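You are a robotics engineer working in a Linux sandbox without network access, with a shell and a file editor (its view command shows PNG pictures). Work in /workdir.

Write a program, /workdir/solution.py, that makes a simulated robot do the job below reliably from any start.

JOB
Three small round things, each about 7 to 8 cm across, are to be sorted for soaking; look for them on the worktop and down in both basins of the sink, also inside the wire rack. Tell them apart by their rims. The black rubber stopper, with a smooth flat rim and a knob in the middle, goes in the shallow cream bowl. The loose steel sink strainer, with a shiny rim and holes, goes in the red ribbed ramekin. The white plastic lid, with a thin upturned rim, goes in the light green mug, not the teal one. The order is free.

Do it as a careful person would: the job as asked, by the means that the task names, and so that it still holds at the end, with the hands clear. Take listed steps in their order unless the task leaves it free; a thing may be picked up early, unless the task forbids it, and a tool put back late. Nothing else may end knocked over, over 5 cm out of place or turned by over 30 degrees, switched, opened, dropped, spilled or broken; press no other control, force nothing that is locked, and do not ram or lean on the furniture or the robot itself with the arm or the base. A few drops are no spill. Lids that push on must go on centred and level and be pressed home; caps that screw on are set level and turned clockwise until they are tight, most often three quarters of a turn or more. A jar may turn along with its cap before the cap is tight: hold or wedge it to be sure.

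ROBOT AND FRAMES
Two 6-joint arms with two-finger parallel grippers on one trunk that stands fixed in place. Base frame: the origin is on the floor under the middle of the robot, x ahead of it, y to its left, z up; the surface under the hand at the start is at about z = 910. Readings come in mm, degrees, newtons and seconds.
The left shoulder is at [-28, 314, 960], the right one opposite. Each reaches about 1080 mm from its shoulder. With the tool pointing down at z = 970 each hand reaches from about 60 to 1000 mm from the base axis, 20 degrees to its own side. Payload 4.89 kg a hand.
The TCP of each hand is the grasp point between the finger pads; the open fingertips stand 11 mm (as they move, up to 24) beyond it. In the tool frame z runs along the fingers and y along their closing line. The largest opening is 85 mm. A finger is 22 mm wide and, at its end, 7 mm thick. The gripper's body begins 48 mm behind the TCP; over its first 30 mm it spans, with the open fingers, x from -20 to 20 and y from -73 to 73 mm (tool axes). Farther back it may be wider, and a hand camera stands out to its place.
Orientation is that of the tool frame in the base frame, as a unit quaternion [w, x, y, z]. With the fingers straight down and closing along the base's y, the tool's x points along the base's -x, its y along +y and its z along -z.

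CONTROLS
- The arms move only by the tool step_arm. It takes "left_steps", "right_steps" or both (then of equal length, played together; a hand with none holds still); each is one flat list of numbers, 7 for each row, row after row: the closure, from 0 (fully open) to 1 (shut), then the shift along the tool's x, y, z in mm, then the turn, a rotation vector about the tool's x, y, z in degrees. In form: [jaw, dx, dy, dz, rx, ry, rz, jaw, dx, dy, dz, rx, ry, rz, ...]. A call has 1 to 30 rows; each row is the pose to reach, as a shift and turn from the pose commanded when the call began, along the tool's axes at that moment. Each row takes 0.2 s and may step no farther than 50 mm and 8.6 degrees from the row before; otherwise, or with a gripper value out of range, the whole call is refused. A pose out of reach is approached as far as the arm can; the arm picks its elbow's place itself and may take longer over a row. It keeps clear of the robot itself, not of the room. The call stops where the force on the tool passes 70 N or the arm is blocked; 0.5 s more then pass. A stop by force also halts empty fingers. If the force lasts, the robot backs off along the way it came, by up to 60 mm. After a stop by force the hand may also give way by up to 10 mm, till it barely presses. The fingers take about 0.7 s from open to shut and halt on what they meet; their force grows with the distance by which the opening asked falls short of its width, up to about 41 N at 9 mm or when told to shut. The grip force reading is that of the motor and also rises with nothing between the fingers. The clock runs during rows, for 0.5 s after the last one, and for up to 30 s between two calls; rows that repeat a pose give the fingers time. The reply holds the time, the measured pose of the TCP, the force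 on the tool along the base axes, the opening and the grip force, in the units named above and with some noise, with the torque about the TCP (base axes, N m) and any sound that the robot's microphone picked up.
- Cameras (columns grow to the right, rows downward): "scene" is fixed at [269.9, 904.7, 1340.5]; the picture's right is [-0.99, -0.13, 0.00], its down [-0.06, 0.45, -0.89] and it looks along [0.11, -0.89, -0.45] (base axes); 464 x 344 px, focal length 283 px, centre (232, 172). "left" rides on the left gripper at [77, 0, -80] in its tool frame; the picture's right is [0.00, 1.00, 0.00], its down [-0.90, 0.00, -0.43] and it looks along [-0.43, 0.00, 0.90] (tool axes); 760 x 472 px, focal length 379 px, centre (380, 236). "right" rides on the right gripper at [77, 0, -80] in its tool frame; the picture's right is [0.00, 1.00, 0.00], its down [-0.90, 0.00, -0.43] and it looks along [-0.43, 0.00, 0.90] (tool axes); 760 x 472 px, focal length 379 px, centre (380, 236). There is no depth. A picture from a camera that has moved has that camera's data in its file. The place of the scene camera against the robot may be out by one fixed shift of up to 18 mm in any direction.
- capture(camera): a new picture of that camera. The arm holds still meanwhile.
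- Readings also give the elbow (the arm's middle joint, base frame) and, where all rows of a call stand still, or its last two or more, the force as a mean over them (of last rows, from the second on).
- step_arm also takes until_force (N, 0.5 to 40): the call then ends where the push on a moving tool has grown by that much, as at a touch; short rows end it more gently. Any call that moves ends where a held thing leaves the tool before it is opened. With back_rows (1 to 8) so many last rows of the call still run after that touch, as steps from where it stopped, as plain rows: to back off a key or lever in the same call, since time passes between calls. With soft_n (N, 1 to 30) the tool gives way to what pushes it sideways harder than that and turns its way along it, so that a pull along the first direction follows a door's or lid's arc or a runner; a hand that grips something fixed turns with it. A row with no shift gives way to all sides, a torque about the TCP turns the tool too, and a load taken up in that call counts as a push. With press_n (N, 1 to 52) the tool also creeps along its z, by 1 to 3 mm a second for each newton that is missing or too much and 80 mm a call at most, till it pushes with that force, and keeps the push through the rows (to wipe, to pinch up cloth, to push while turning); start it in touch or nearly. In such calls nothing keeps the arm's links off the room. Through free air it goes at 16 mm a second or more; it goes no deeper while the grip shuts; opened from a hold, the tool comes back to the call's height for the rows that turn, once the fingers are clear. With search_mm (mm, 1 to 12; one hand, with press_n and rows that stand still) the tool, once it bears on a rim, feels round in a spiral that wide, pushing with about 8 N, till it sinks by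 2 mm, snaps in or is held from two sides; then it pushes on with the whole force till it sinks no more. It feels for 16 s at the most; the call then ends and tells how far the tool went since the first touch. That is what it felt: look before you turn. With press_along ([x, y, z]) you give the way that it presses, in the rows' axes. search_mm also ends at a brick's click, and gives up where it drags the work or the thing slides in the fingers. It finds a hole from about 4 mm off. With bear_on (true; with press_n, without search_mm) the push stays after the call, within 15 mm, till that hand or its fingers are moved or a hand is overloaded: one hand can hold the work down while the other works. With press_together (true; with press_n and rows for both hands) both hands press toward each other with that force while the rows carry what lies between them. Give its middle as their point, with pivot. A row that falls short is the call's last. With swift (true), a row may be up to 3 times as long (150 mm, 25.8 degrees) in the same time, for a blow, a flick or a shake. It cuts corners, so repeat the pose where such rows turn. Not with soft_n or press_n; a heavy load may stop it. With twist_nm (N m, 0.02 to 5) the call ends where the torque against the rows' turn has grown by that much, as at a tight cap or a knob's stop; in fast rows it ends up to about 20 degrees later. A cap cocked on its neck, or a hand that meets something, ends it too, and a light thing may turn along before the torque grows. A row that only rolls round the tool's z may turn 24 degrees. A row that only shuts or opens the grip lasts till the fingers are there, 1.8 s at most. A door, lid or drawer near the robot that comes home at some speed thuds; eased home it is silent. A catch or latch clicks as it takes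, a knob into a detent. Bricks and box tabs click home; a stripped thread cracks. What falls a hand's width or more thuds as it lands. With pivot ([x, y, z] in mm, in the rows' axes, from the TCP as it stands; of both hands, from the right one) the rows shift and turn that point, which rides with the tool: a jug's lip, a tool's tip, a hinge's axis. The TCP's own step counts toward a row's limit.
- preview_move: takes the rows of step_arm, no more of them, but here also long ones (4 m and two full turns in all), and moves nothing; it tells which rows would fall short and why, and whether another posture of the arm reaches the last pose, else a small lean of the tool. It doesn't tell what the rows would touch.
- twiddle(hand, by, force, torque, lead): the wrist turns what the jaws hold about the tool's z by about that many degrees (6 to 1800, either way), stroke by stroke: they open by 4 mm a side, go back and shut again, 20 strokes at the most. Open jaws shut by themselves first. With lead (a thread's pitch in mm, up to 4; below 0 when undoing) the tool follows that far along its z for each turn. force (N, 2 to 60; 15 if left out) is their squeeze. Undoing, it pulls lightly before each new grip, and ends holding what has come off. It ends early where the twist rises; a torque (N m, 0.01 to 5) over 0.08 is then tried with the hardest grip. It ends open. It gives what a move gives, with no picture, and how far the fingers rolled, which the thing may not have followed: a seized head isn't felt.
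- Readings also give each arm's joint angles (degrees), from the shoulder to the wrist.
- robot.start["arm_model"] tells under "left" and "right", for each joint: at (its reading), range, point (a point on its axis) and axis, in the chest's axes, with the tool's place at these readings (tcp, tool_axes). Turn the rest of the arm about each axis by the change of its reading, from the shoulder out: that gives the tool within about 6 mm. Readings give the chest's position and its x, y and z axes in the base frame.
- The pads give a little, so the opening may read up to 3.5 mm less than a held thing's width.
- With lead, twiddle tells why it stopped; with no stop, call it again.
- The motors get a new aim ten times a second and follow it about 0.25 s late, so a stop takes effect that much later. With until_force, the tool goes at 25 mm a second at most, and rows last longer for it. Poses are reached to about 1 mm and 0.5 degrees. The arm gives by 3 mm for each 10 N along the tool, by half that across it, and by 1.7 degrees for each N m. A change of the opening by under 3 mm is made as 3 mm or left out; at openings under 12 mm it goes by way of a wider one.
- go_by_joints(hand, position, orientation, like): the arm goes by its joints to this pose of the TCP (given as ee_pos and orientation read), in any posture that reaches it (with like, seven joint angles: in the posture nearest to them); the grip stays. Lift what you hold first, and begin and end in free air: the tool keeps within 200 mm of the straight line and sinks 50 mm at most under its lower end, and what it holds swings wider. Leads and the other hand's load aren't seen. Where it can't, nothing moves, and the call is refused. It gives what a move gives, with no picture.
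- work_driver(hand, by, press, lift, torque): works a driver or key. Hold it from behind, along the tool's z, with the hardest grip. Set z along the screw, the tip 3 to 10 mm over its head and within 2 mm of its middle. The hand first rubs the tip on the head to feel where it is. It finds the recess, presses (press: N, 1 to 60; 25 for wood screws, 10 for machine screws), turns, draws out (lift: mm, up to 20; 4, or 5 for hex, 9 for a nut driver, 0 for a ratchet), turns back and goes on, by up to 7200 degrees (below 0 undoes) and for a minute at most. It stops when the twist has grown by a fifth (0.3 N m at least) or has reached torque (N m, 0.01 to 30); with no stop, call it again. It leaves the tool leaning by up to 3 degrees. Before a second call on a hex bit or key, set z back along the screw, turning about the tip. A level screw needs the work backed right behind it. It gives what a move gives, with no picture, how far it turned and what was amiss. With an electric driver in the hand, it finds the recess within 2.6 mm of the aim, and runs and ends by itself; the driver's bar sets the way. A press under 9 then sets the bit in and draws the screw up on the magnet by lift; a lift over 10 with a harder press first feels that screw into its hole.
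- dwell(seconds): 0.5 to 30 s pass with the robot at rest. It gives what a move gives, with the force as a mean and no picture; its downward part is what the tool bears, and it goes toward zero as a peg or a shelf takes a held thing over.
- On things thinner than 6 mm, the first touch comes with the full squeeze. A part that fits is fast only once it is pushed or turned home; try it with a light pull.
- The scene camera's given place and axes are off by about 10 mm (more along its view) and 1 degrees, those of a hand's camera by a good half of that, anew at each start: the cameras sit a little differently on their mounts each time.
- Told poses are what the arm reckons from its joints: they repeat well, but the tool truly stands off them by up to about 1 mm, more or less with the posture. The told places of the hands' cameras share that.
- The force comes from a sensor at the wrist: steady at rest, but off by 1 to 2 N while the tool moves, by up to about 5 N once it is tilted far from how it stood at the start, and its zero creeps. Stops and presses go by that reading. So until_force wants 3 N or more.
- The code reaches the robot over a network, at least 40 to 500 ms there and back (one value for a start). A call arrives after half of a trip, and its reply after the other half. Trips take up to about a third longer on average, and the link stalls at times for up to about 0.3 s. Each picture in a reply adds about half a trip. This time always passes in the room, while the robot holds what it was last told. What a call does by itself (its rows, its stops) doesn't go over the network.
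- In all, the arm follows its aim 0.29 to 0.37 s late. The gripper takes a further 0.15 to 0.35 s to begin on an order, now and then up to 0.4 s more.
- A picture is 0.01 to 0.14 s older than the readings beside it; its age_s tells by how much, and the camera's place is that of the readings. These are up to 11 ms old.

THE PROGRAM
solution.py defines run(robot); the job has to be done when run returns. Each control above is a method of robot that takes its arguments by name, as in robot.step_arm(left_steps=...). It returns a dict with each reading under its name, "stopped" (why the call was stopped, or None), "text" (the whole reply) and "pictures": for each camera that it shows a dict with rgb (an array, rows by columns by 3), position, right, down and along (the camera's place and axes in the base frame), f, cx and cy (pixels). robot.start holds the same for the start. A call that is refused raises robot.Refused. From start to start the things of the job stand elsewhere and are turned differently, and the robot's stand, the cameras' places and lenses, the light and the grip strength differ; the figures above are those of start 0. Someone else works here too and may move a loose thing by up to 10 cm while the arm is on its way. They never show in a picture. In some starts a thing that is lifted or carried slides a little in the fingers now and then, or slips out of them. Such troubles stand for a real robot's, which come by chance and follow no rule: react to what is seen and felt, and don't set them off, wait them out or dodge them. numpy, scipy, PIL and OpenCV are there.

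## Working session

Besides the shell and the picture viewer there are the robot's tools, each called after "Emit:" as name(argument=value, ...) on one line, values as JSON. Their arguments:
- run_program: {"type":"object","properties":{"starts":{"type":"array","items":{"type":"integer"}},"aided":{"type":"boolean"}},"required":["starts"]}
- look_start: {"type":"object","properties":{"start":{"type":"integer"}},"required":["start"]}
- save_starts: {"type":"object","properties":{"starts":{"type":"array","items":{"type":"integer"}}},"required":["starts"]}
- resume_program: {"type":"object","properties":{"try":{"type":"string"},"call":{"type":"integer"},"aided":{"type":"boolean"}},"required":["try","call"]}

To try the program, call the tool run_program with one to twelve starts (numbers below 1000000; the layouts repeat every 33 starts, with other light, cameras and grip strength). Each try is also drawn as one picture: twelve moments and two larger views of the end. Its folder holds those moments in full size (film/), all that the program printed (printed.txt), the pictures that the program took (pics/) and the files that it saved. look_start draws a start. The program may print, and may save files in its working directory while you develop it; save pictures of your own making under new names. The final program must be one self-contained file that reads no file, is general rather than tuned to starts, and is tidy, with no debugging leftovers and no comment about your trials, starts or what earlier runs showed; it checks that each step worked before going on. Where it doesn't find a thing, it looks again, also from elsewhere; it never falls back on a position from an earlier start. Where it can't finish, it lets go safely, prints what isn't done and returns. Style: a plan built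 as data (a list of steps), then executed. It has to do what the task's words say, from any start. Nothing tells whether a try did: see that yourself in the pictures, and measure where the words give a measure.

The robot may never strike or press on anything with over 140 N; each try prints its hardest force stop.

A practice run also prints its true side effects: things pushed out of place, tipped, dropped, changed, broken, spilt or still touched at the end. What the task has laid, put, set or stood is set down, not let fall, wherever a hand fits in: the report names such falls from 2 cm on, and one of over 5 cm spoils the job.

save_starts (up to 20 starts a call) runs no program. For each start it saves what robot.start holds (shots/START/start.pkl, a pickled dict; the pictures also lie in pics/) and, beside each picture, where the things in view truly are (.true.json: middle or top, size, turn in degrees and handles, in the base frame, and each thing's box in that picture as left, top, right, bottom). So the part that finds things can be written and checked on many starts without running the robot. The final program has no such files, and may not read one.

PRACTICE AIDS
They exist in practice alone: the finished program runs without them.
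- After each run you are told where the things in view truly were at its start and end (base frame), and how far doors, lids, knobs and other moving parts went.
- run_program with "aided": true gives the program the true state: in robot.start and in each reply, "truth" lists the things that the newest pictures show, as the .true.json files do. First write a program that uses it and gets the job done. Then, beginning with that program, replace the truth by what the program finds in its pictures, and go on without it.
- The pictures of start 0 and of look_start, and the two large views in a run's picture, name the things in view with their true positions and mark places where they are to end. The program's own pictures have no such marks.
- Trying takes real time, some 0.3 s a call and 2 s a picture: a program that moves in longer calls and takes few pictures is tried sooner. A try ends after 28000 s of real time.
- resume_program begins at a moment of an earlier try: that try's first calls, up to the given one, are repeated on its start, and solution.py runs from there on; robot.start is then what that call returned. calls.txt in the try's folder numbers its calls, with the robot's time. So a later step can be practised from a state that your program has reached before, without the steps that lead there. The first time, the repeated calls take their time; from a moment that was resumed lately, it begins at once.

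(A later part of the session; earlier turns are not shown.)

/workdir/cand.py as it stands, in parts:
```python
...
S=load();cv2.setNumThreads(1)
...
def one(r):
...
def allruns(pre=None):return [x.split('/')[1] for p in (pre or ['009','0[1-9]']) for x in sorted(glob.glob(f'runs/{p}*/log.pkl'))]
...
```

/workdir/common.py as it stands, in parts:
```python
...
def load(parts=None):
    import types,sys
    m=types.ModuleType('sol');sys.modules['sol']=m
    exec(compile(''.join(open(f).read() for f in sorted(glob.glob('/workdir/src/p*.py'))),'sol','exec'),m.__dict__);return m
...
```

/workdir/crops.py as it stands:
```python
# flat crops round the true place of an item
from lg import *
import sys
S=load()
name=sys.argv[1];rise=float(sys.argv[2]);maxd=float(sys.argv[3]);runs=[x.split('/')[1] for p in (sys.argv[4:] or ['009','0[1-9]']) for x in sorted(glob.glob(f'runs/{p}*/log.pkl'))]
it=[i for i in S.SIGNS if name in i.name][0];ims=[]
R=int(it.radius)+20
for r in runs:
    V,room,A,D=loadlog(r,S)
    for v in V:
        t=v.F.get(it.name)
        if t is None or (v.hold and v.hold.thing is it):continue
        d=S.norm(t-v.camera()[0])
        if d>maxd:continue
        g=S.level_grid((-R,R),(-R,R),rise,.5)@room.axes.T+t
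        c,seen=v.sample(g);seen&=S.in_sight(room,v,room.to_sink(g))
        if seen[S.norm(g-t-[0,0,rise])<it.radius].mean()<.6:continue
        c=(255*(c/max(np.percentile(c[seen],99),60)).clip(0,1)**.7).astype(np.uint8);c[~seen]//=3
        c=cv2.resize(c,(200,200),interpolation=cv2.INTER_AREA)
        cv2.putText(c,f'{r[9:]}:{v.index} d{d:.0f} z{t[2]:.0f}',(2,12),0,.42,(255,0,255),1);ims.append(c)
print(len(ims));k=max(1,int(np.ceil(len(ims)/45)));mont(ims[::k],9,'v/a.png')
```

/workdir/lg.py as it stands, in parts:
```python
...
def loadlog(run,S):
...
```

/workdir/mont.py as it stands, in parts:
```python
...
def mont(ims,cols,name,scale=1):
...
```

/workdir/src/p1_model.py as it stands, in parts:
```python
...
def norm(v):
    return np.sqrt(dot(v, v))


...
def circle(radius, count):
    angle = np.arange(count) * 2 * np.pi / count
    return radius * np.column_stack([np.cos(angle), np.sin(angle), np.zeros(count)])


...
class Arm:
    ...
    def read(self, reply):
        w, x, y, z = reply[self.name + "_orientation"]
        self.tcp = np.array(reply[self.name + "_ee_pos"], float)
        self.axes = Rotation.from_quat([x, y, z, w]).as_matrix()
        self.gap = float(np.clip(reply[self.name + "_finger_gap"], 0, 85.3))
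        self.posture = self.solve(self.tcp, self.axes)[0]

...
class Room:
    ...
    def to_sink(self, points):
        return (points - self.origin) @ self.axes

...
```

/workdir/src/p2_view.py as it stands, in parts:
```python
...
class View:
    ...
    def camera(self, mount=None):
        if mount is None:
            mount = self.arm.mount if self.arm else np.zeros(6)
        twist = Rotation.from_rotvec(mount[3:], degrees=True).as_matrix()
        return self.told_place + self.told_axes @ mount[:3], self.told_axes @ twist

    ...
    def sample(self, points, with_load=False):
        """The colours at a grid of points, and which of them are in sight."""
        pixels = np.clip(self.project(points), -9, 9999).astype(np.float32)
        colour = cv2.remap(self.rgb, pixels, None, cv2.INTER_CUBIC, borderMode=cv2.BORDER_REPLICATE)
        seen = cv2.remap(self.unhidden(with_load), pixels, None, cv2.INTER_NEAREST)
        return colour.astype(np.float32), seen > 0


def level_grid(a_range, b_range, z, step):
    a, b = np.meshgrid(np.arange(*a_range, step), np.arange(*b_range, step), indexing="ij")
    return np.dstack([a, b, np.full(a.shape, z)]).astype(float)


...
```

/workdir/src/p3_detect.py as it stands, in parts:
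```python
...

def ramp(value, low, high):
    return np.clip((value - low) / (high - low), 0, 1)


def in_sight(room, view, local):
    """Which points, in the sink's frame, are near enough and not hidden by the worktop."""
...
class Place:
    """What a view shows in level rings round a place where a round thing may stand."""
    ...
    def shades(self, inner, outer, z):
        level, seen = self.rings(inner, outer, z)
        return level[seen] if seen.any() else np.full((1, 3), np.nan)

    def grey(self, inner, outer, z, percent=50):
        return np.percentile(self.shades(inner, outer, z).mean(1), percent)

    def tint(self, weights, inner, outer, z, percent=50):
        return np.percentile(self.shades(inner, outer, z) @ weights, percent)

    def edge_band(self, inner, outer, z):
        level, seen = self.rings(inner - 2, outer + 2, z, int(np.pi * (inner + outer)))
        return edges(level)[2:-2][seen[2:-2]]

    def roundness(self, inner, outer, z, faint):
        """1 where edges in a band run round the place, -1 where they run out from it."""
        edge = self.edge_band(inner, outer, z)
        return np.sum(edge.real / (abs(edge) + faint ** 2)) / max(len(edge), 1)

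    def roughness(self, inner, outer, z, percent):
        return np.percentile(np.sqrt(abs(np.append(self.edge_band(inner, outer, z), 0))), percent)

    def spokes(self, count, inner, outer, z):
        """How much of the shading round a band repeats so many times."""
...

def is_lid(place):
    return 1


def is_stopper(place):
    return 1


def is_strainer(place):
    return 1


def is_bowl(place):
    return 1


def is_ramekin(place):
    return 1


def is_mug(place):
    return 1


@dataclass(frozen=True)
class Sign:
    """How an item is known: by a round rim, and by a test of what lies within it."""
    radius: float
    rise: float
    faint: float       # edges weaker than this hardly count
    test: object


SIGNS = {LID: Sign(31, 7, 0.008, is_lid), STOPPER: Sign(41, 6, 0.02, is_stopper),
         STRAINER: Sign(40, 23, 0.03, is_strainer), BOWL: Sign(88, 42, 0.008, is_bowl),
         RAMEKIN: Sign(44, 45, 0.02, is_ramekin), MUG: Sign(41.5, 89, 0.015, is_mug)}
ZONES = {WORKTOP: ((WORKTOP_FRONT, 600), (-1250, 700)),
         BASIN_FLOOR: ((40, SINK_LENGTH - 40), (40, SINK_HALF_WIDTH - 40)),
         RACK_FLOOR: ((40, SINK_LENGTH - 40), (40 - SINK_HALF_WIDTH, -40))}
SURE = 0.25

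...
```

```bash
cd /workdir && cat > feat.py <<'E'
from cand import *
RED,GRN,YEL=np.array([1,-.5,-.5]),np.array([-.5,1,-.5]),np.array([.5,.5,-1])
F={'lid':dict(grey=lambda p:p.grey(0,24,7),rel=lambda p:p.grey(0,24,7)-p.grey(36,46,0),rough=lambda p:p.roughness(4,22,7,90),spread=lambda p:p.grey(0,26,7,97)-p.grey(0,26,7,3),red=lambda p:p.tint(RED,0,24,7),yel=lambda p:p.tint(YEL,0,24,7),out=lambda p:p.roundness(36,44,0,.01)),
'stopper':dict(grey=lambda p:p.grey(0,38,6),rel=lambda p:p.grey(24,39,6)-p.grey(44,52,0),spread=lambda p:p.grey(0,38,6,95)-p.grey(0,38,6,20),knob=lambda p:p.roundness(18,20,24,.02),slots=lambda p:p.roundness(26,34,7,.04),rough=lambda p:p.roughness(4,33,7,90),top=lambda p:p.grey(0,38,6,95)),
'strainer':dict(spokes=lambda p:p.spokes(16,26,31,9),spokes2=lambda p:p.spokes(16,29,34,13),slots=lambda p:-p.roundness(26,31,9,.04),knob=lambda p:p.grey(0,5,28,75)-p.grey(9,17,8),kr=lambda p:p.roughness(2,6,27,75),floor=lambda p:p.grey(8,18,7)),
'bowl':dict(grey=lambda p:p.grey(50,80,25),yel=lambda p:p.tint(YEL,50,80,25),yelo=lambda p:p.tint(YEL,50,80,25)-p.tint(YEL,100,115,0),yel20=lambda p:p.tint(YEL,50,80,25,20),red=lambda p:p.tint(RED,50,80,25),g10=lambda p:p.grey(50,80,25,10)),
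'ramekin':dict(red=lambda p:p.tint(RED,42,45,45),red25=lambda p:p.tint(RED,42,45,45,25),red75=lambda p:p.tint(RED,42,45,45,75),inred=lambda p:p.tint(RED,25,36,45),grey=lambda p:p.grey(25,36,45)),
'mug':dict(g=lambda p:p.tint(GRN,30,39,89),g10=lambda p:p.tint(GRN,30,39,89,10),gb=lambda p:p.tint([0,1,-1],30,39,89),gr=lambda p:p.tint([-1,1,0],30,39,89),gout=lambda p:p.tint(GRN,45,50,89,30),rim=lambda p:p.grey(40,42,89,25),rimin=lambda p:p.grey(40,42,89)-p.grey(30,37,89))}
def feats(a):
    r,k=a;V,room,A,D=loadlog(r,S);o=[]
    for x in one(r):
        if k not in x['item']:continue
        for (s,p),l in zip(x['C'],x['lab']):
            if l or s>.22:
                P=S.Place(V[x['i']],room,p);o.append((l,r[:3]+r[9:],x['i'],room.to_sink(p).astype(int).tolist(),round(S.norm(p-P.view.camera()[0])),x['vis'],s,*[f(P) for f in F[k].values()]))
    return o
if __name__=='__main__':
    np.set_printoptions(precision=3,suppress=True,linewidth=200)
    for k in sys.argv[1].split(','):
        O=sum(Pool(2).map(feats,[(r,k) for r in allruns(sys.argv[2:])],1),[]);pickle.dump(O,open(f'cache/f_{k}.pk','wb'))
        X=np.array([o[6:] for o in O]);l=np.array([o[0] for o in O]);vis=np.array([o[5] for o in O]);print('==',k)
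        for j,n in enumerate(['rim']+list(F[k])):
            q=lambda m:np.nanpercentile(X[m,j],[0,5,50,95,100]) if m.any() else None
            print(f' {n:8}true',q((l==1)&(vis>.7)),' false',q(l==0),' dish',q(l==2))
E
python3 feat.py lid,stopper,strainer,bowl,ramekin,mug
```

```text
== lid
 rim     true [0.261 0.371 0.75  0.872 0.915]  false [0.22  0.227 0.281 0.443 0.671]  dish [0.168 0.248 0.298 0.666 0.724]
 grey    true [-0.037 -0.012  0.095  0.201  0.319]  false [-3.343 -3.128 -1.556 -0.145  0.365]  dish [-2.987 -2.935 -1.23  -0.732 -0.654]
 rel     true [0.06  0.104 0.195 0.423 0.453]  false [-2.805 -1.878 -0.096  0.457  1.467]  dish [-2.209 -1.648 -0.265  0.311  0.51 ]
 rough   true [0.003 0.003 0.007 0.015 0.02 ]  false [0.004 0.022 0.12  0.554 0.852]  dish [0.022 0.035 0.25  0.407 0.589]
 spread  true [0.013 0.018 0.119 0.271 0.336]  false [0.032 0.203 0.971 2.889 3.348]  dish [0.331 0.551 1.906 2.711 2.806]
 red     true [-0.025 -0.02   0.029  0.072  0.101]  false [-2.021 -1.047 -0.056  0.295  2.241]  dish [-0.408 -0.326 -0.088  0.109  0.132]
 yel     true [-0.028 -0.025  0.011  0.055  0.07 ]  false [-1.092 -0.57   0.002  0.483  1.632]  dish [-0.004  0.005  0.057  0.3    0.369]
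 out     true [0.    0.    0.248 0.357 0.374]  false [-0.119  0.     0.2    0.574  0.872]  dish [0.    0.    0.307 0.861 0.929]
== stopper
 rim     true [0.188 0.205 0.732 0.928 0.931]  false [0.22  0.225 0.285 0.56  1.02 ]  dish [0.155 0.185 0.229 0.896 0.951]
 grey    true [-2.838 -2.768 -2.134 -1.712 -1.572]  false [-3.304 -3.119 -1.461 -0.081  0.318]  dish [-2.619 -2.294 -2.087 -1.577 -1.044]
 rel     true [-1.354 -1.29  -0.998 -0.503 -0.417]  false [-2.864 -1.982 -0.158  0.521  1.748]  dish [-2.127 -1.823 -1.5   -1.197  0.922]
 spread  true [0.516 0.522 0.772 1.543 1.71 ]  false [0.018 0.178 0.862 2.85  3.227]  dish [0.394 0.582 1.781 2.151 2.37 ]
 knob    true [0.072 0.091 0.52  0.694 0.779]  false [-0.451 -0.115  0.074  0.312  0.581]  dish [-0.422 -0.025  0.176  0.611  0.685]
 slots   true [-0.002  0.015  0.163  0.344  0.481]  false [-0.295 -0.054  0.137  0.39   0.631]  dish [-0.034  0.073  0.216  0.417  0.509]
 rough   true [0.113 0.126 0.167 0.257 0.268]  false [0.011 0.03  0.158 0.518 0.77 ]  dish [0.098 0.113 0.224 0.284 0.342]
 top     true [-2.477 -2.329 -1.749 -1.242 -0.608]  false [-3.019 -1.713 -0.477  0.073  0.382]  dish [-2.147 -1.935 -0.556 -0.14  -0.026]
== strainer
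 rim     true [0.204 0.379 0.543 0.646 0.667]  false [0.22  0.228 0.285 0.593 0.991]  dish [0.15  0.152 0.211 0.486 0.529]
 spokes  true [0.21  0.297 0.5   0.535 0.54 ]  false [0.    0.102 0.191 0.352 0.481]  dish [0.135 0.201 0.311 0.497 0.509]
 spokes2 true [0.249 0.351 0.444 0.509 0.52 ]  false [0.    0.104 0.185 0.34  0.47 ]  dish [0.115 0.187 0.3   0.557 0.602]
 slots   true [-0.216 -0.073  0.177  0.301  0.373]  false [-0.975 -0.422 -0.165  0.03   0.163]  dish [-0.467 -0.295 -0.016  0.163  0.205]
 knob    true [1.086 1.217 1.583 2.023 2.296]  false [-2.173 -0.202  0.063  0.813  2.667]  dish [-1.401 -0.248  0.17   1.635  1.673]
 kr      true [0.362 0.385 0.475 0.622 0.65 ]  false [0.    0.009 0.052 0.329 0.803]  dish [0.    0.054 0.242 0.558 0.576]
 floor   true [-2.878 -2.833 -2.651 -2.205 -1.863]  false [-3.382 -3.237 -1.472 -0.187  0.318]  dish [-2.954 -2.875 -2.516 -1.286 -1.182]
== bowl
 rim     true [0.158 0.181 0.609 0.815 0.837]  false [0.22  0.222 0.251 0.334 0.526]  dish None
 grey    true [-0.431 -0.408 -0.171  0.008  0.037]  false [-0.627 -0.38  -0.136  0.034  0.12 ]  dish None
 yel     true [0.15  0.152 0.19  0.292 0.3  ]  false [-0.083 -0.034  0.148  0.298  0.319]  dish None
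 yelo    true [0.067 0.079 0.148 0.249 0.258]  false [-0.056 -0.028  0.122  0.188  0.268]  dish None
 yel20   true [0.059 0.061 0.124 0.164 0.169]  false [-0.128 -0.099  0.056  0.167  0.255]  dish None
 red     true [0.12  0.123 0.155 0.239 0.245]  false [-0.064 -0.023  0.118  0.249  0.265]  dish None
 g10     true [-0.782 -0.577 -0.329 -0.126 -0.113]  false [-2.207 -1.427 -0.489 -0.166 -0.105]  dish None
== ramekin
 rim     true [0.156 0.177 0.517 0.727 0.815]  false [0.22  0.224 0.288 0.53  0.731]  dish None
 red     true [-0.06  -0.014  0.164  0.354  0.425]  false [-1.181 -0.758 -0.063  0.255  0.655]  dish None
 red25   true [-0.084 -0.069  0.075  0.174  0.197]  false [-1.365 -1.14  -0.346  0.17   0.37 ]  dish None
 red75   true [0.017 0.09  0.468 1.127 1.468]  false [-0.944 -0.473  0.025  0.601  1.485]  dish None
 inred   true [-0.107 -0.082  0.085  0.21   0.227]  false [-1.359 -1.143 -0.145  0.636  2.03 ]  dish None
 grey    true [-1.931 -1.848 -0.646 -0.27  -0.202]  false [-2.685 -2.446 -1.318 -0.112  0.228]  dish None
== mug
 rim     true [0.198 0.236 0.68  0.813 0.92 ]  false [0.22  0.224 0.267 0.377 0.486]  dish None
 g       true [0.219 0.297 0.654 0.929 0.946]  false [-0.526 -0.021  0.039  0.488  0.856]  dish None
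 g10     true [0.006 0.012 0.249 0.541 0.583]  false [-0.921 -0.697  0.006  0.133  0.463]  dish None
 gb      true [0.153 0.188 0.391 0.619 0.651]  false [-0.211 -0.037  0.102  0.304  0.504]  dish None
 gr      true [0.279 0.377 0.861 1.206 1.41 ]  false [-1.028 -0.149 -0.04   0.828  1.197]  dish None
 gout    true [-0.005 -0.001  0.008  0.029  0.041]  false [-0.564 -0.038  0.009  0.109  0.391]  dish None
 rim     true [-2.075 -1.99  -1.136 -0.719 -0.626]  false [-2.799 -2.049 -0.833 -0.191  0.034]  dish None
 rimin   true [0.131 0.354 0.654 1.246 1.328]  false [-0.985 -0.205  0.167  0.688  1.596]  dish None
```

```bash
cd /workdir && python3 crops.py ramekin 45 720 && cp v/a.png v/c.png && python3 crops.py mug 89 720 && cp v/a.png v/d.png && python3 crops.py bowl 42 720 && python3 -c "
import cv2,numpy as np
I=[cv2.imread(f'v/{x}.png') for x in 'cda'];cv2.imwrite('v/a.png',cv2.resize(np.vstack([i[:600] for i in I]),None,fx=.8,fy=.8,interpolation=3))"
```

```text
36
38
50
```

View /workdir/v/a.png

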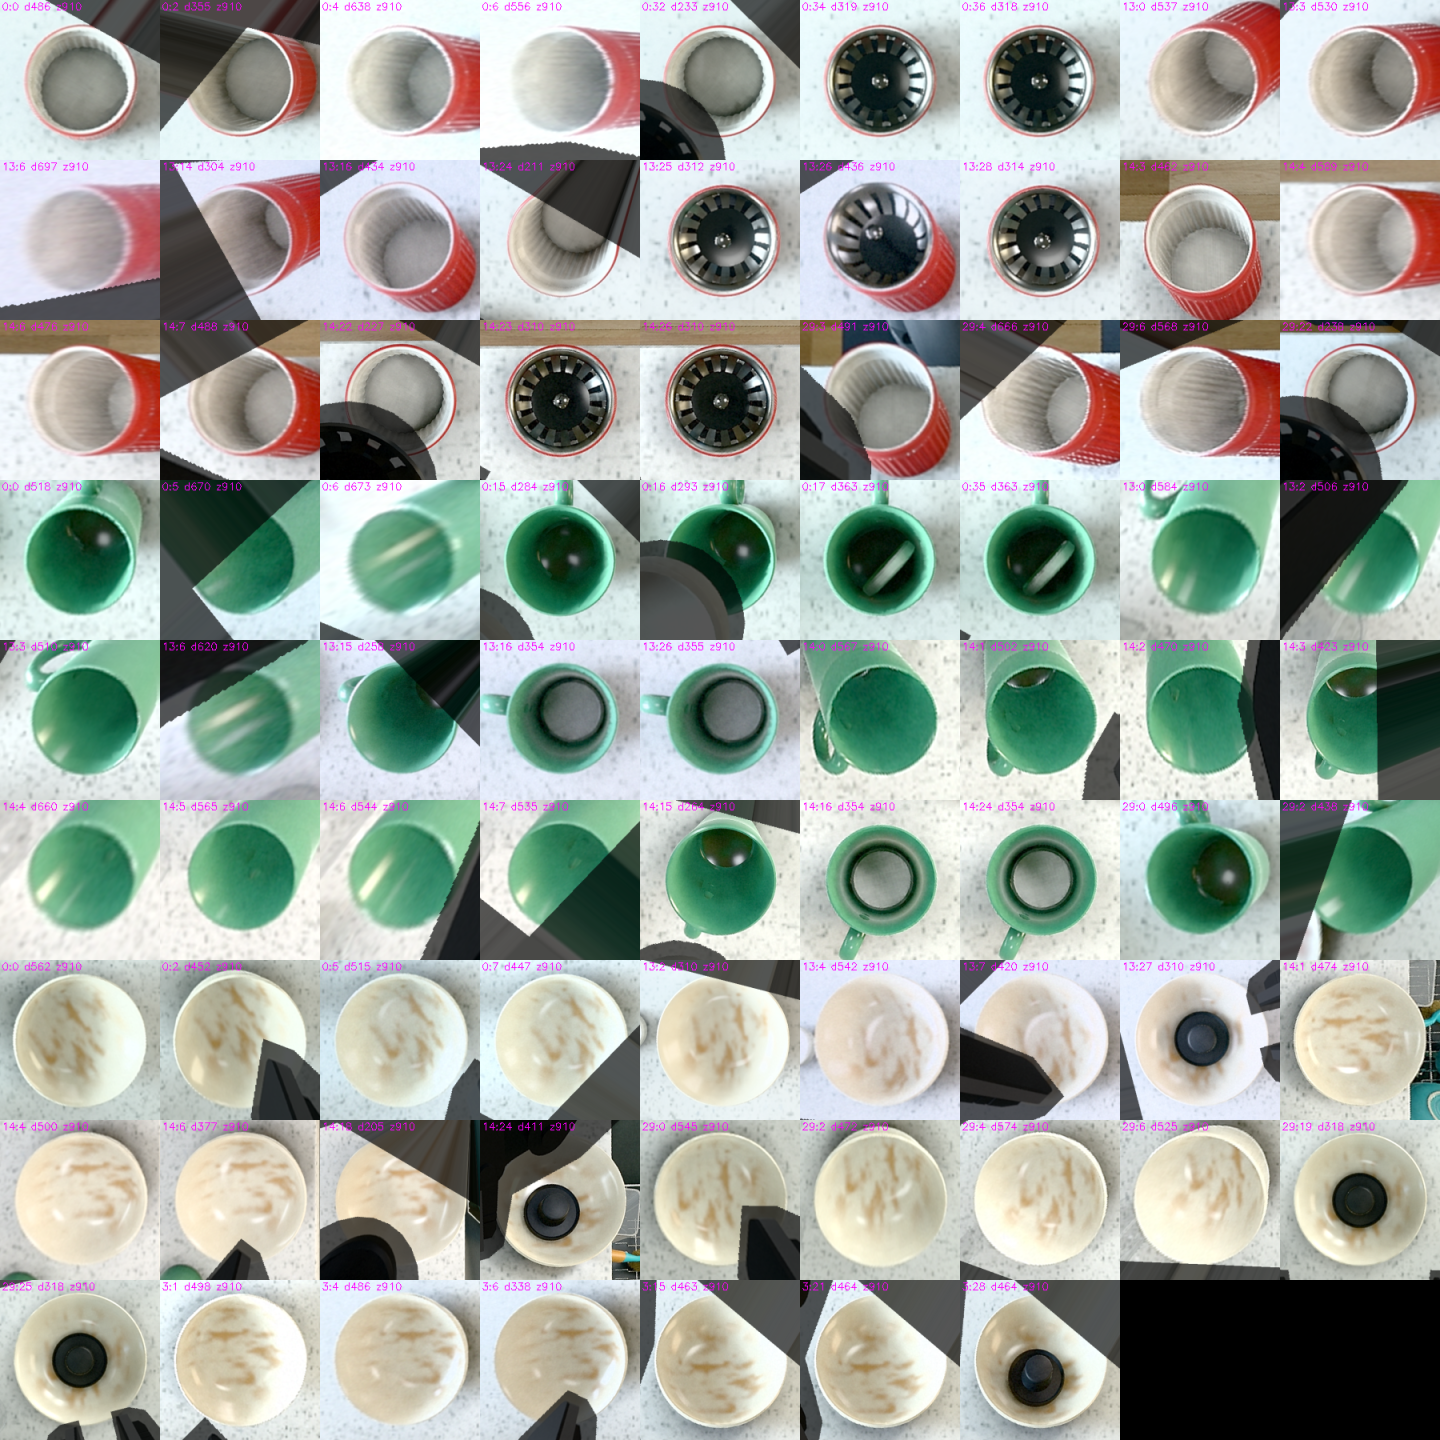

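```bash
cd /workdir && python3 - <<'E'
s=open('src/p3_detect.py').read()
a,b=s.index('def is_lid'),s.index('@dataclass(frozen=True)\nclass Sign')
s=s[:a]+'''def is_lid(place):
    """A plain white disc, without the worktop's speckles."""
    grey, round_about = place.grey(0, 24, 7), place.grey(36, 46, 0)
    white = max(ramp(grey, -0.4, -0.15), ramp(grey, -1.6, -1.2) * ramp(grey - round_about, 0.4, 0.8))
    plain = ramp(place.roughness(4, 22, 7, 90) * np.exp(grey), 0.035, 0.018)
    return white * plain * ramp(grey - round_about, -0.03, 0.06) * ramp(place.colourful(0, 24, 7), 0.3, 0.18)


def is_stopper(place):
    """A black disc with a smooth rim, a wide knob and nothing shiny."""
    grey = place.grey(22, 38, 6)
    black = ramp(grey, -1.0, -1.4) * ramp(grey - place.grey(44, 52, 0), -0.1, -0.35)
    matt = ramp(max(place.grey(24, 36, 6, 85), place.grey(0, 5, 26, 75)) - grey, 1.1, 0.75)
    knob = 0.5 + 0.5 * ramp(place.roundness(18, 20, 24, 0.02), 0.05, 0.3)
    return black * matt * knob * ramp(place.colourful(0, 36, 6), 0.7, 0.45)


def is_strainer(place):
    """A ring of slots round a dark floor with a shiny pin."""
    slots = ramp(max(place.spokes(16, 26, 31, 9), place.spokes(16, 29, 34, 13)), 0.24, 0.4)
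    return slots * ramp(place.grey(0, 5, 28, 75) - place.grey(9, 17, 8), 0.3, 0.9)


def is_bowl(place):
    """Cream right up to its rim."""
    cream = ramp(place.tint(YELLOW, 55, 82, 42) - place.tint(YELLOW, 94, 104, 42, 30), 0.01, 0.07)
    return cream * ramp(place.grey(55, 82, 42, 10), -1.2, -0.8)


def is_ramekin(place):
    """Red at its rim and not within."""
    red = ramp(place.tint(RED, 42, 47, 45, 92), 0.15, 0.35) * ramp(place.tint(RED, 30, 38, 45, 90), 0.65, 0.4)
    return red * ramp(place.colourful(0, 38, 45), 0.6, 0.4) * ramp(place.grey(40, 42, 45, 75), -1.2, -0.8)


def is_mug(place):
    """Green inside; in teal, blue is as strong as green."""
    green = min(place.tint((-1, 1, 0), 32, 40, 89, 25), 2 * place.tint((0, 1, -1), 32, 40, 89, 25))
    return ramp(green, 0.05, 0.25)


'''+s[b:]
s=s.replace('''    def edge_band(''','''    def colourful(self, inner, outer, z):
        return np.ptp(np.median(self.shades(inner, outer, z), 0))

    def edge_band(''')
s=s.replace('''def ramp(''','''RED, YELLOW = (1, -0.5, -0.5), (0.5, 0.5, -1)


def ramp(''',1)
open('src/p3_detect.py','w').write(s)
E
cat > ev.py <<'E'
from cand import *
def sc(a):
    r,names=a;V,room,A,D=loadlog(r,S);IT={i.name:i for i in S.SIGNS};out=[]
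    for x in one(r):
        if not any(n in x['item'] for n in names):continue
        it=IT[x['item']];b={0:(0,None),1:(0,None),2:(0,None)}
        for (s,p),l in zip(x['C'],x['lab']):
            if s>b[l][0]:
                s=s*np.nan_to_num(S.SIGNS[it].test(S.Place(V[x['i']],room,p)))
                if s>b[l][0]:b[l]=(float(s),p)
        out.append(dict(x,ts=b[1][0],te=None if b[1][1] is None else S.norm(b[1][1]-x['t']),fs=b[0][0],fp=b[0][1],fl=None if b[0][1] is None else room.to_sink(b[0][1]),ds=b[2][0],id=(r[:3]+r[9:],x['i'])))
    return out
if __name__=='__main__':
    names=sys.argv[1].split(',');runs=allruns(sys.argv[2:]);t=time.time();R=sum(Pool(2).map(sc,[(r,names) for r in runs],1),[]);pickle.dump(R,open('ev.pkl','wb'));print('time',round(time.time()-t))
    for it in S.SIGNS:
        X=[x for x in R if x['item']==it.name]
        if not X:continue
        print('==',it.name)
        for lbl,G in(('near',[x for x in X if x['vis']>.9 and x['dist']<330]),('far',[x for x in X if x['vis']>.9 and 330<=x['dist']<560]),('partnear',[x for x in X if .3<x['vis']<=.9 and x['dist']<330])):
            if not G:continue
            E=[x['te'] for x in G if x['ts']>.2] or [0]
            print(' ',lbl,len(G),'score',np.percentile([x['ts'] for x in G],[0,10,50,90]).round(2),'err',np.percentile(E,[50,90,100]).round(1),'low',[(*x['id'],round(x['ts'],2)) for x in sorted(G,key=lambda x:x['ts'])[:4]])
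        best={r[:3]+r[9:]:round(max([x['ts'] for x in X if x['run']==r and x['kind'] in('calibrate','survey')] or [0]),2) for r in runs};print('  survey best',sorted(best.items(),key=lambda x:x[1])[:6])
        print('  false',[(*x['id'],round(x['fs'],2),'T%.2f'%x['ts'],x['fl'].astype(int).tolist(),None if x['t'] is None else round(S.norm(x['fp']-x['t']))) for x in sorted(X,key=lambda x:-x['fs']*(x['fs']>x['ts']-.1))[:7] if x['fs']>0.1 and x['fs']>x['ts']-.1])
E
python3 ev.py lid,stopper,strainer,bowl,ramekin,mug
```

```text
time 41
== plastic lid
  near 7 score [0.   0.44 0.78 0.83] err [0.7 1.  1. ] low [('01013', 14, 0), ('0103', 19, 0.74), ('0090', 14, 0.76), ('0090', 2, 0.78)]
  far 18 score [0.   0.   0.72 0.83] err [1.1 2.2 2.3] low [('01013', 0, 0), ('01013', 2, 0), ('01013', 3, 0), ('0103', 7, 0.57)]
  partnear 1 score [0.5 0.5 0.5 0.5] err [0.6 0.6 0.6] low [('01014', 6, 0.5)]
  survey best [('01013', 0), ('0103', 0.75), ('01029', 0.77), ('0090', 0.81), ('01014', 0.91)]
  false [('01029', 0, 0.4, 'T0.00', [429, -773, 910], 544), ('0103', 9, 0.31, 'T0.00', [85, -238, 655], 356), ('0090', 5, 0.29, 'T0.00', [83, -239, 655], 535), ('01029', 8, 0.27, 'T0.00', [95, -354, 655], 356), ('0090', 35, 0.25, 'T0.00', [239, -1165, 910], 302), ('0090', 8, 0.25, 'T0.00', [29, -280, 655], 495), ('01014', 18, 0.25, 'T0.00', [276, -1085, 910], 487)]
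== sink stopper
  near 18 score [0.7  0.73 0.8  0.92] err [1.  2.1 2.4] low [('0090', 25, 0.7), ('0090', 23, 0.72), ('01013', 17, 0.73), ('01029', 17, 0.73)]
  far 7 score [0.   0.   0.79 0.89] err [1.5 2.3 2.6] low [('0090', 10, 0), ('01029', 11, 0), ('01013', 13, 0.62), ('01029', 13, 0.79)]
  survey best [('01013', 0.65), ('01029', 0.79), ('01014', 0.81), ('0090', 0.86), ('0103', 0.93)]
  false [('01014', 11, 0.85, 'T0.00', [328, 144, 638], 124), ('0090', 23, 0.72, 'T0.72', [325, 157, 638], 104), ('0103', 21, 0.59, 'T0.00', [489, -611, 910], 963), ('0103', 28, 0.53, 'T0.00', [489, -610, 910], 278), ('0090', 10, 0.47, 'T0.00', [325, 148, 638], 192), ('01029', 11, 0.45, 'T0.00', [331, 145, 638], 84), ('01029', 10, 0.34, 'T0.00', [327, 144, 638], 84)]
== sink strainer
  near 9 score [0.4  0.56 0.63 0.66] err [1.  2.6 2.9] low [('01013', 23, 0.4), ('0103', 25, 0.6), ('01014', 20, 0.6), ('01014', 21, 0.61)]
  far 25 score [0.43 0.5  0.55 0.6 ] err [1.5 2.5 3.4] low [('0103', 10, 0.43), ('0103', 9, 0.45), ('0103', 11, 0.5), ('01029', 10, 0.5)]
  survey best [('01013', 0.57), ('0103', 0.58), ('01014', 0.6), ('01029', 0.6), ('0090', 0.61)]
  false [('01014', 7, 0.67, 'T0.00', [-64, -711, 910], 591), ('0090', 7, 0.16, 'T0.00', [157, -339, 655], 117), ('01013', 3, 0.14, 'T0.00', [63, -966, 909], 746), ('0103', 19, 0.13, 'T0.00', [291, -191, 655], 104), ('01029', 18, 0.11, 'T0.00', [296, -1038, 910], 790), ('01013', 15, 0.1, 'T0.00', [265, -1030, 909], 778)]
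== cream bowl
  near 6 score [0.69 0.72 0.79 0.83] err [0.9 2.2 2.8] low [('01014', 25, 0.69), ('01014', 19, 0.76), ('01029', 25, 0.77), ('01013', 21, 0.81)]
  far 17 score [0.54 0.66 0.74 0.81] err [1.6 3.  4. ] low [('01029', 6, 0.54), ('0103', 4, 0.65), ('01013', 6, 0.68), ('01014', 1, 0.68)]
  partnear 7 score [0.26 0.29 0.35 0.72] err [2.2 3.2 4.2] low [('01014', 18, 0.26), ('01029', 18, 0.31), ('01013', 20, 0.31), ('0103', 23, 0.35)]
  survey best [('01029', 0.71), ('0090', 0.76), ('01013', 0.81), ('0103', 0.82), ('01014', 0.83)]
  false [('01029', 15, 0.3, 'T0.00', [259, -1094, 910], 474), ('01013', 15, 0.26, 'T0.00', [266, -1077, 909], 466), ('01029', 24, 0.26, 'T0.20', [266, -1093, 910], 473), ('01014', 18, 0.16, 'T0.26', [227, -486, 910], 49), ('0090', 15, 0.15, 'T0.00', [276, -1092, 910], 532), ('0090', 17, 0.1, 'T0.18', [280, -1046, 910], 486)]
== red ramekin
  near 10 score [0.53 0.53 0.58 0.62] err [1.2 2.6 2.9] low [('0090', 36, 0.53), ('0090', 34, 0.53), ('01029', 26, 0.54), ('01029', 23, 0.56)]
  far 11 score [0.38 0.58 0.69 0.78] err [2.5 3.6 4.1] low [('0090', 6, 0.38), ('01013', 26, 0.58), ('01013', 0, 0.62), ('01014', 6, 0.63)]
  partnear 9 score [0.29 0.31 0.42 0.58] err [1.4 3.4 3.4] low [('0090', 33, 0.29), ('0090', 14, 0.31), ('0103', 26, 0.35), ('0103', 19, 0.4)]
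  survey best [('01029', 0.65), ('01013', 0.66), ('0090', 0.68), ('01014', 0.76), ('0103', 0.81)]
  false [('01013', 27, 0.39, 'T0.00', [9, -685, 909], 311), ('01029', 25, 0.38, 'T0.00', [334, -632, 910], 449), ('01013', 21, 0.38, 'T0.00', [9, -685, 909], 312), ('01029', 19, 0.38, 'T0.00', [334, -631, 910], 450), ('01029', 24, 0.35, 'T0.00', [319, -658, 910], 423), ('0103', 28, 0.3, 'T0.00', [245, -548, 910], 305), ('0103', 29, 0.28, 'T0.00', [214, -538, 910], 278)]
== light green mug
  near 3 score [0.69 0.7  0.75 0.76] err [1. 1. 1.] low [('01029', 15, 0.69), ('0090', 15, 0.75), ('01014', 15, 0.77)]
  far 18 score [0.68 0.69 0.76 0.81] err [1.6 2.7 3.8] low [('0103', 17, 0.68), ('01013', 26, 0.68), ('01013', 16, 0.69), ('0103', 15, 0.71)]
  partnear 3 score [0.46 0.46 0.47 0.56] err [2.4 2.5 2.6] low [('0103', 20, 0.46), ('0090', 16, 0.47), ('01013', 15, 0.58)]
  survey best [('0103', 0.57), ('0090', 0.73), ('01029', 0.76), ('01013', 0.81), ('01014', 0.92)]
  false [('0090', 7, 0.26, 'T0.00', [219, -803, 910], 88), ('01029', 7, 0.18, 'T0.00', [131, -806, 910], 93), ('0103', 1, 0.14, 'T0.00', [240, -393, 910], 335)]
```

```bash
cd /workdir && cat > fv.py <<'E'
# show the worst false candidates and the weakest true ones from ev.pkl
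from cand import *
R=pickle.load(open('ev.pkl','rb'));ims=[];LL={}
n=int(sys.argv[2]) if len(sys.argv)>2 else 7
def crop(x,p,it,txt):
    if x['run'] not in LL:LL.clear();LL[x['run']]=loadlog(x['run'],S)
    V,room,_,_=LL[x['run']];v=V[x['i']];Rr=int(it.radius)+30
    g=S.level_grid((-Rr,Rr),(-Rr,Rr),S.SIGNS[it].rise,Rr/90)@room.axes.T+p;c,seen=v.sample(g);seen&=S.in_sight(room,v,room.to_sink(g))
    c=(255*(c/max(np.percentile(c,99),60)).clip(0,1)**.7).astype(np.uint8);c[~seen]//=2;c=cv2.resize(c,(180,180));cv2.circle(c,(90,90),int(90*S.SIGNS[it].radius/Rr)+3,(255,255,0),1)
    cv2.putText(c,txt,(2,12),0,.42,(255,0,255),1);return c
J=[]
for it in S.SIGNS:
    X=[x for x in R if x['item']==it.name and any(k in it.name for k in sys.argv[1].split(','))]
    if not X:continue
    for x in sorted(X,key=lambda x:-x['fs']*(x['fs']>x['ts']-.1))[:n]:J.append((x,x['fp'],it,f"F {x['id'][0]}:{x['i']} {x['fs']:.2f}"))
    for x in sorted([x for x in X if x['vis']>.6 and x['dist']<520],key=lambda x:x['ts'])[:10-n]:J.append((x,x['t'],it,f"T {x['id'][0]}:{x['i']} {x['ts']:.2f}"))
ims=[None]*len(J)
for k in sorted(range(len(J)),key=lambda k:J[k][0]['run']):ims[k]=crop(*J[k]) if J[k][1] is not None else np.zeros((180,180,3),np.uint8)
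mont(ims,10,'v/a.png')
E
python3 fv.py lid,stopper,strainer,bowl,ramekin,mug
python3 - <<'E'
import pickle,numpy as np
np.set_printoptions(precision=3,suppress=True,linewidth=200)
for o in pickle.load(open('/workdir/cache/f_lid.pk','rb')):
    if o[0]==1 and o[1]=='01013':print(o[1:5],np.array(o[5:]))
E
```

```text
('01013', 0, [21, -838, 909], 441) [ 1.     0.755  0.091    nan  0.007  0.127 -0.017 -0.019  0.   ]
('01013', 2, [21, -839, 909], 375) [ 1.     0.716  0.099    nan  0.009  0.162 -0.025 -0.027  0.   ]
('01013', 3, [21, -838, 909], 428) [ 1.     0.794  0.13     nan  0.007  0.121 -0.019 -0.02   0.   ]
('01013', 4, [20, -843, 909], 648) [ 1.     0.707  0.096    nan  0.008  0.075 -0.017 -0.021  0.   ]
('01013', 6, [20, -845, 909], 565) [ 1.     0.305  0.027    nan  0.012  0.103 -0.021 -0.028  0.   ]
('01013', 14, [20, -840, 909], 199) [ 1.     0.752  0.113    nan  0.007  0.107 -0.016 -0.015  0.   ]
```

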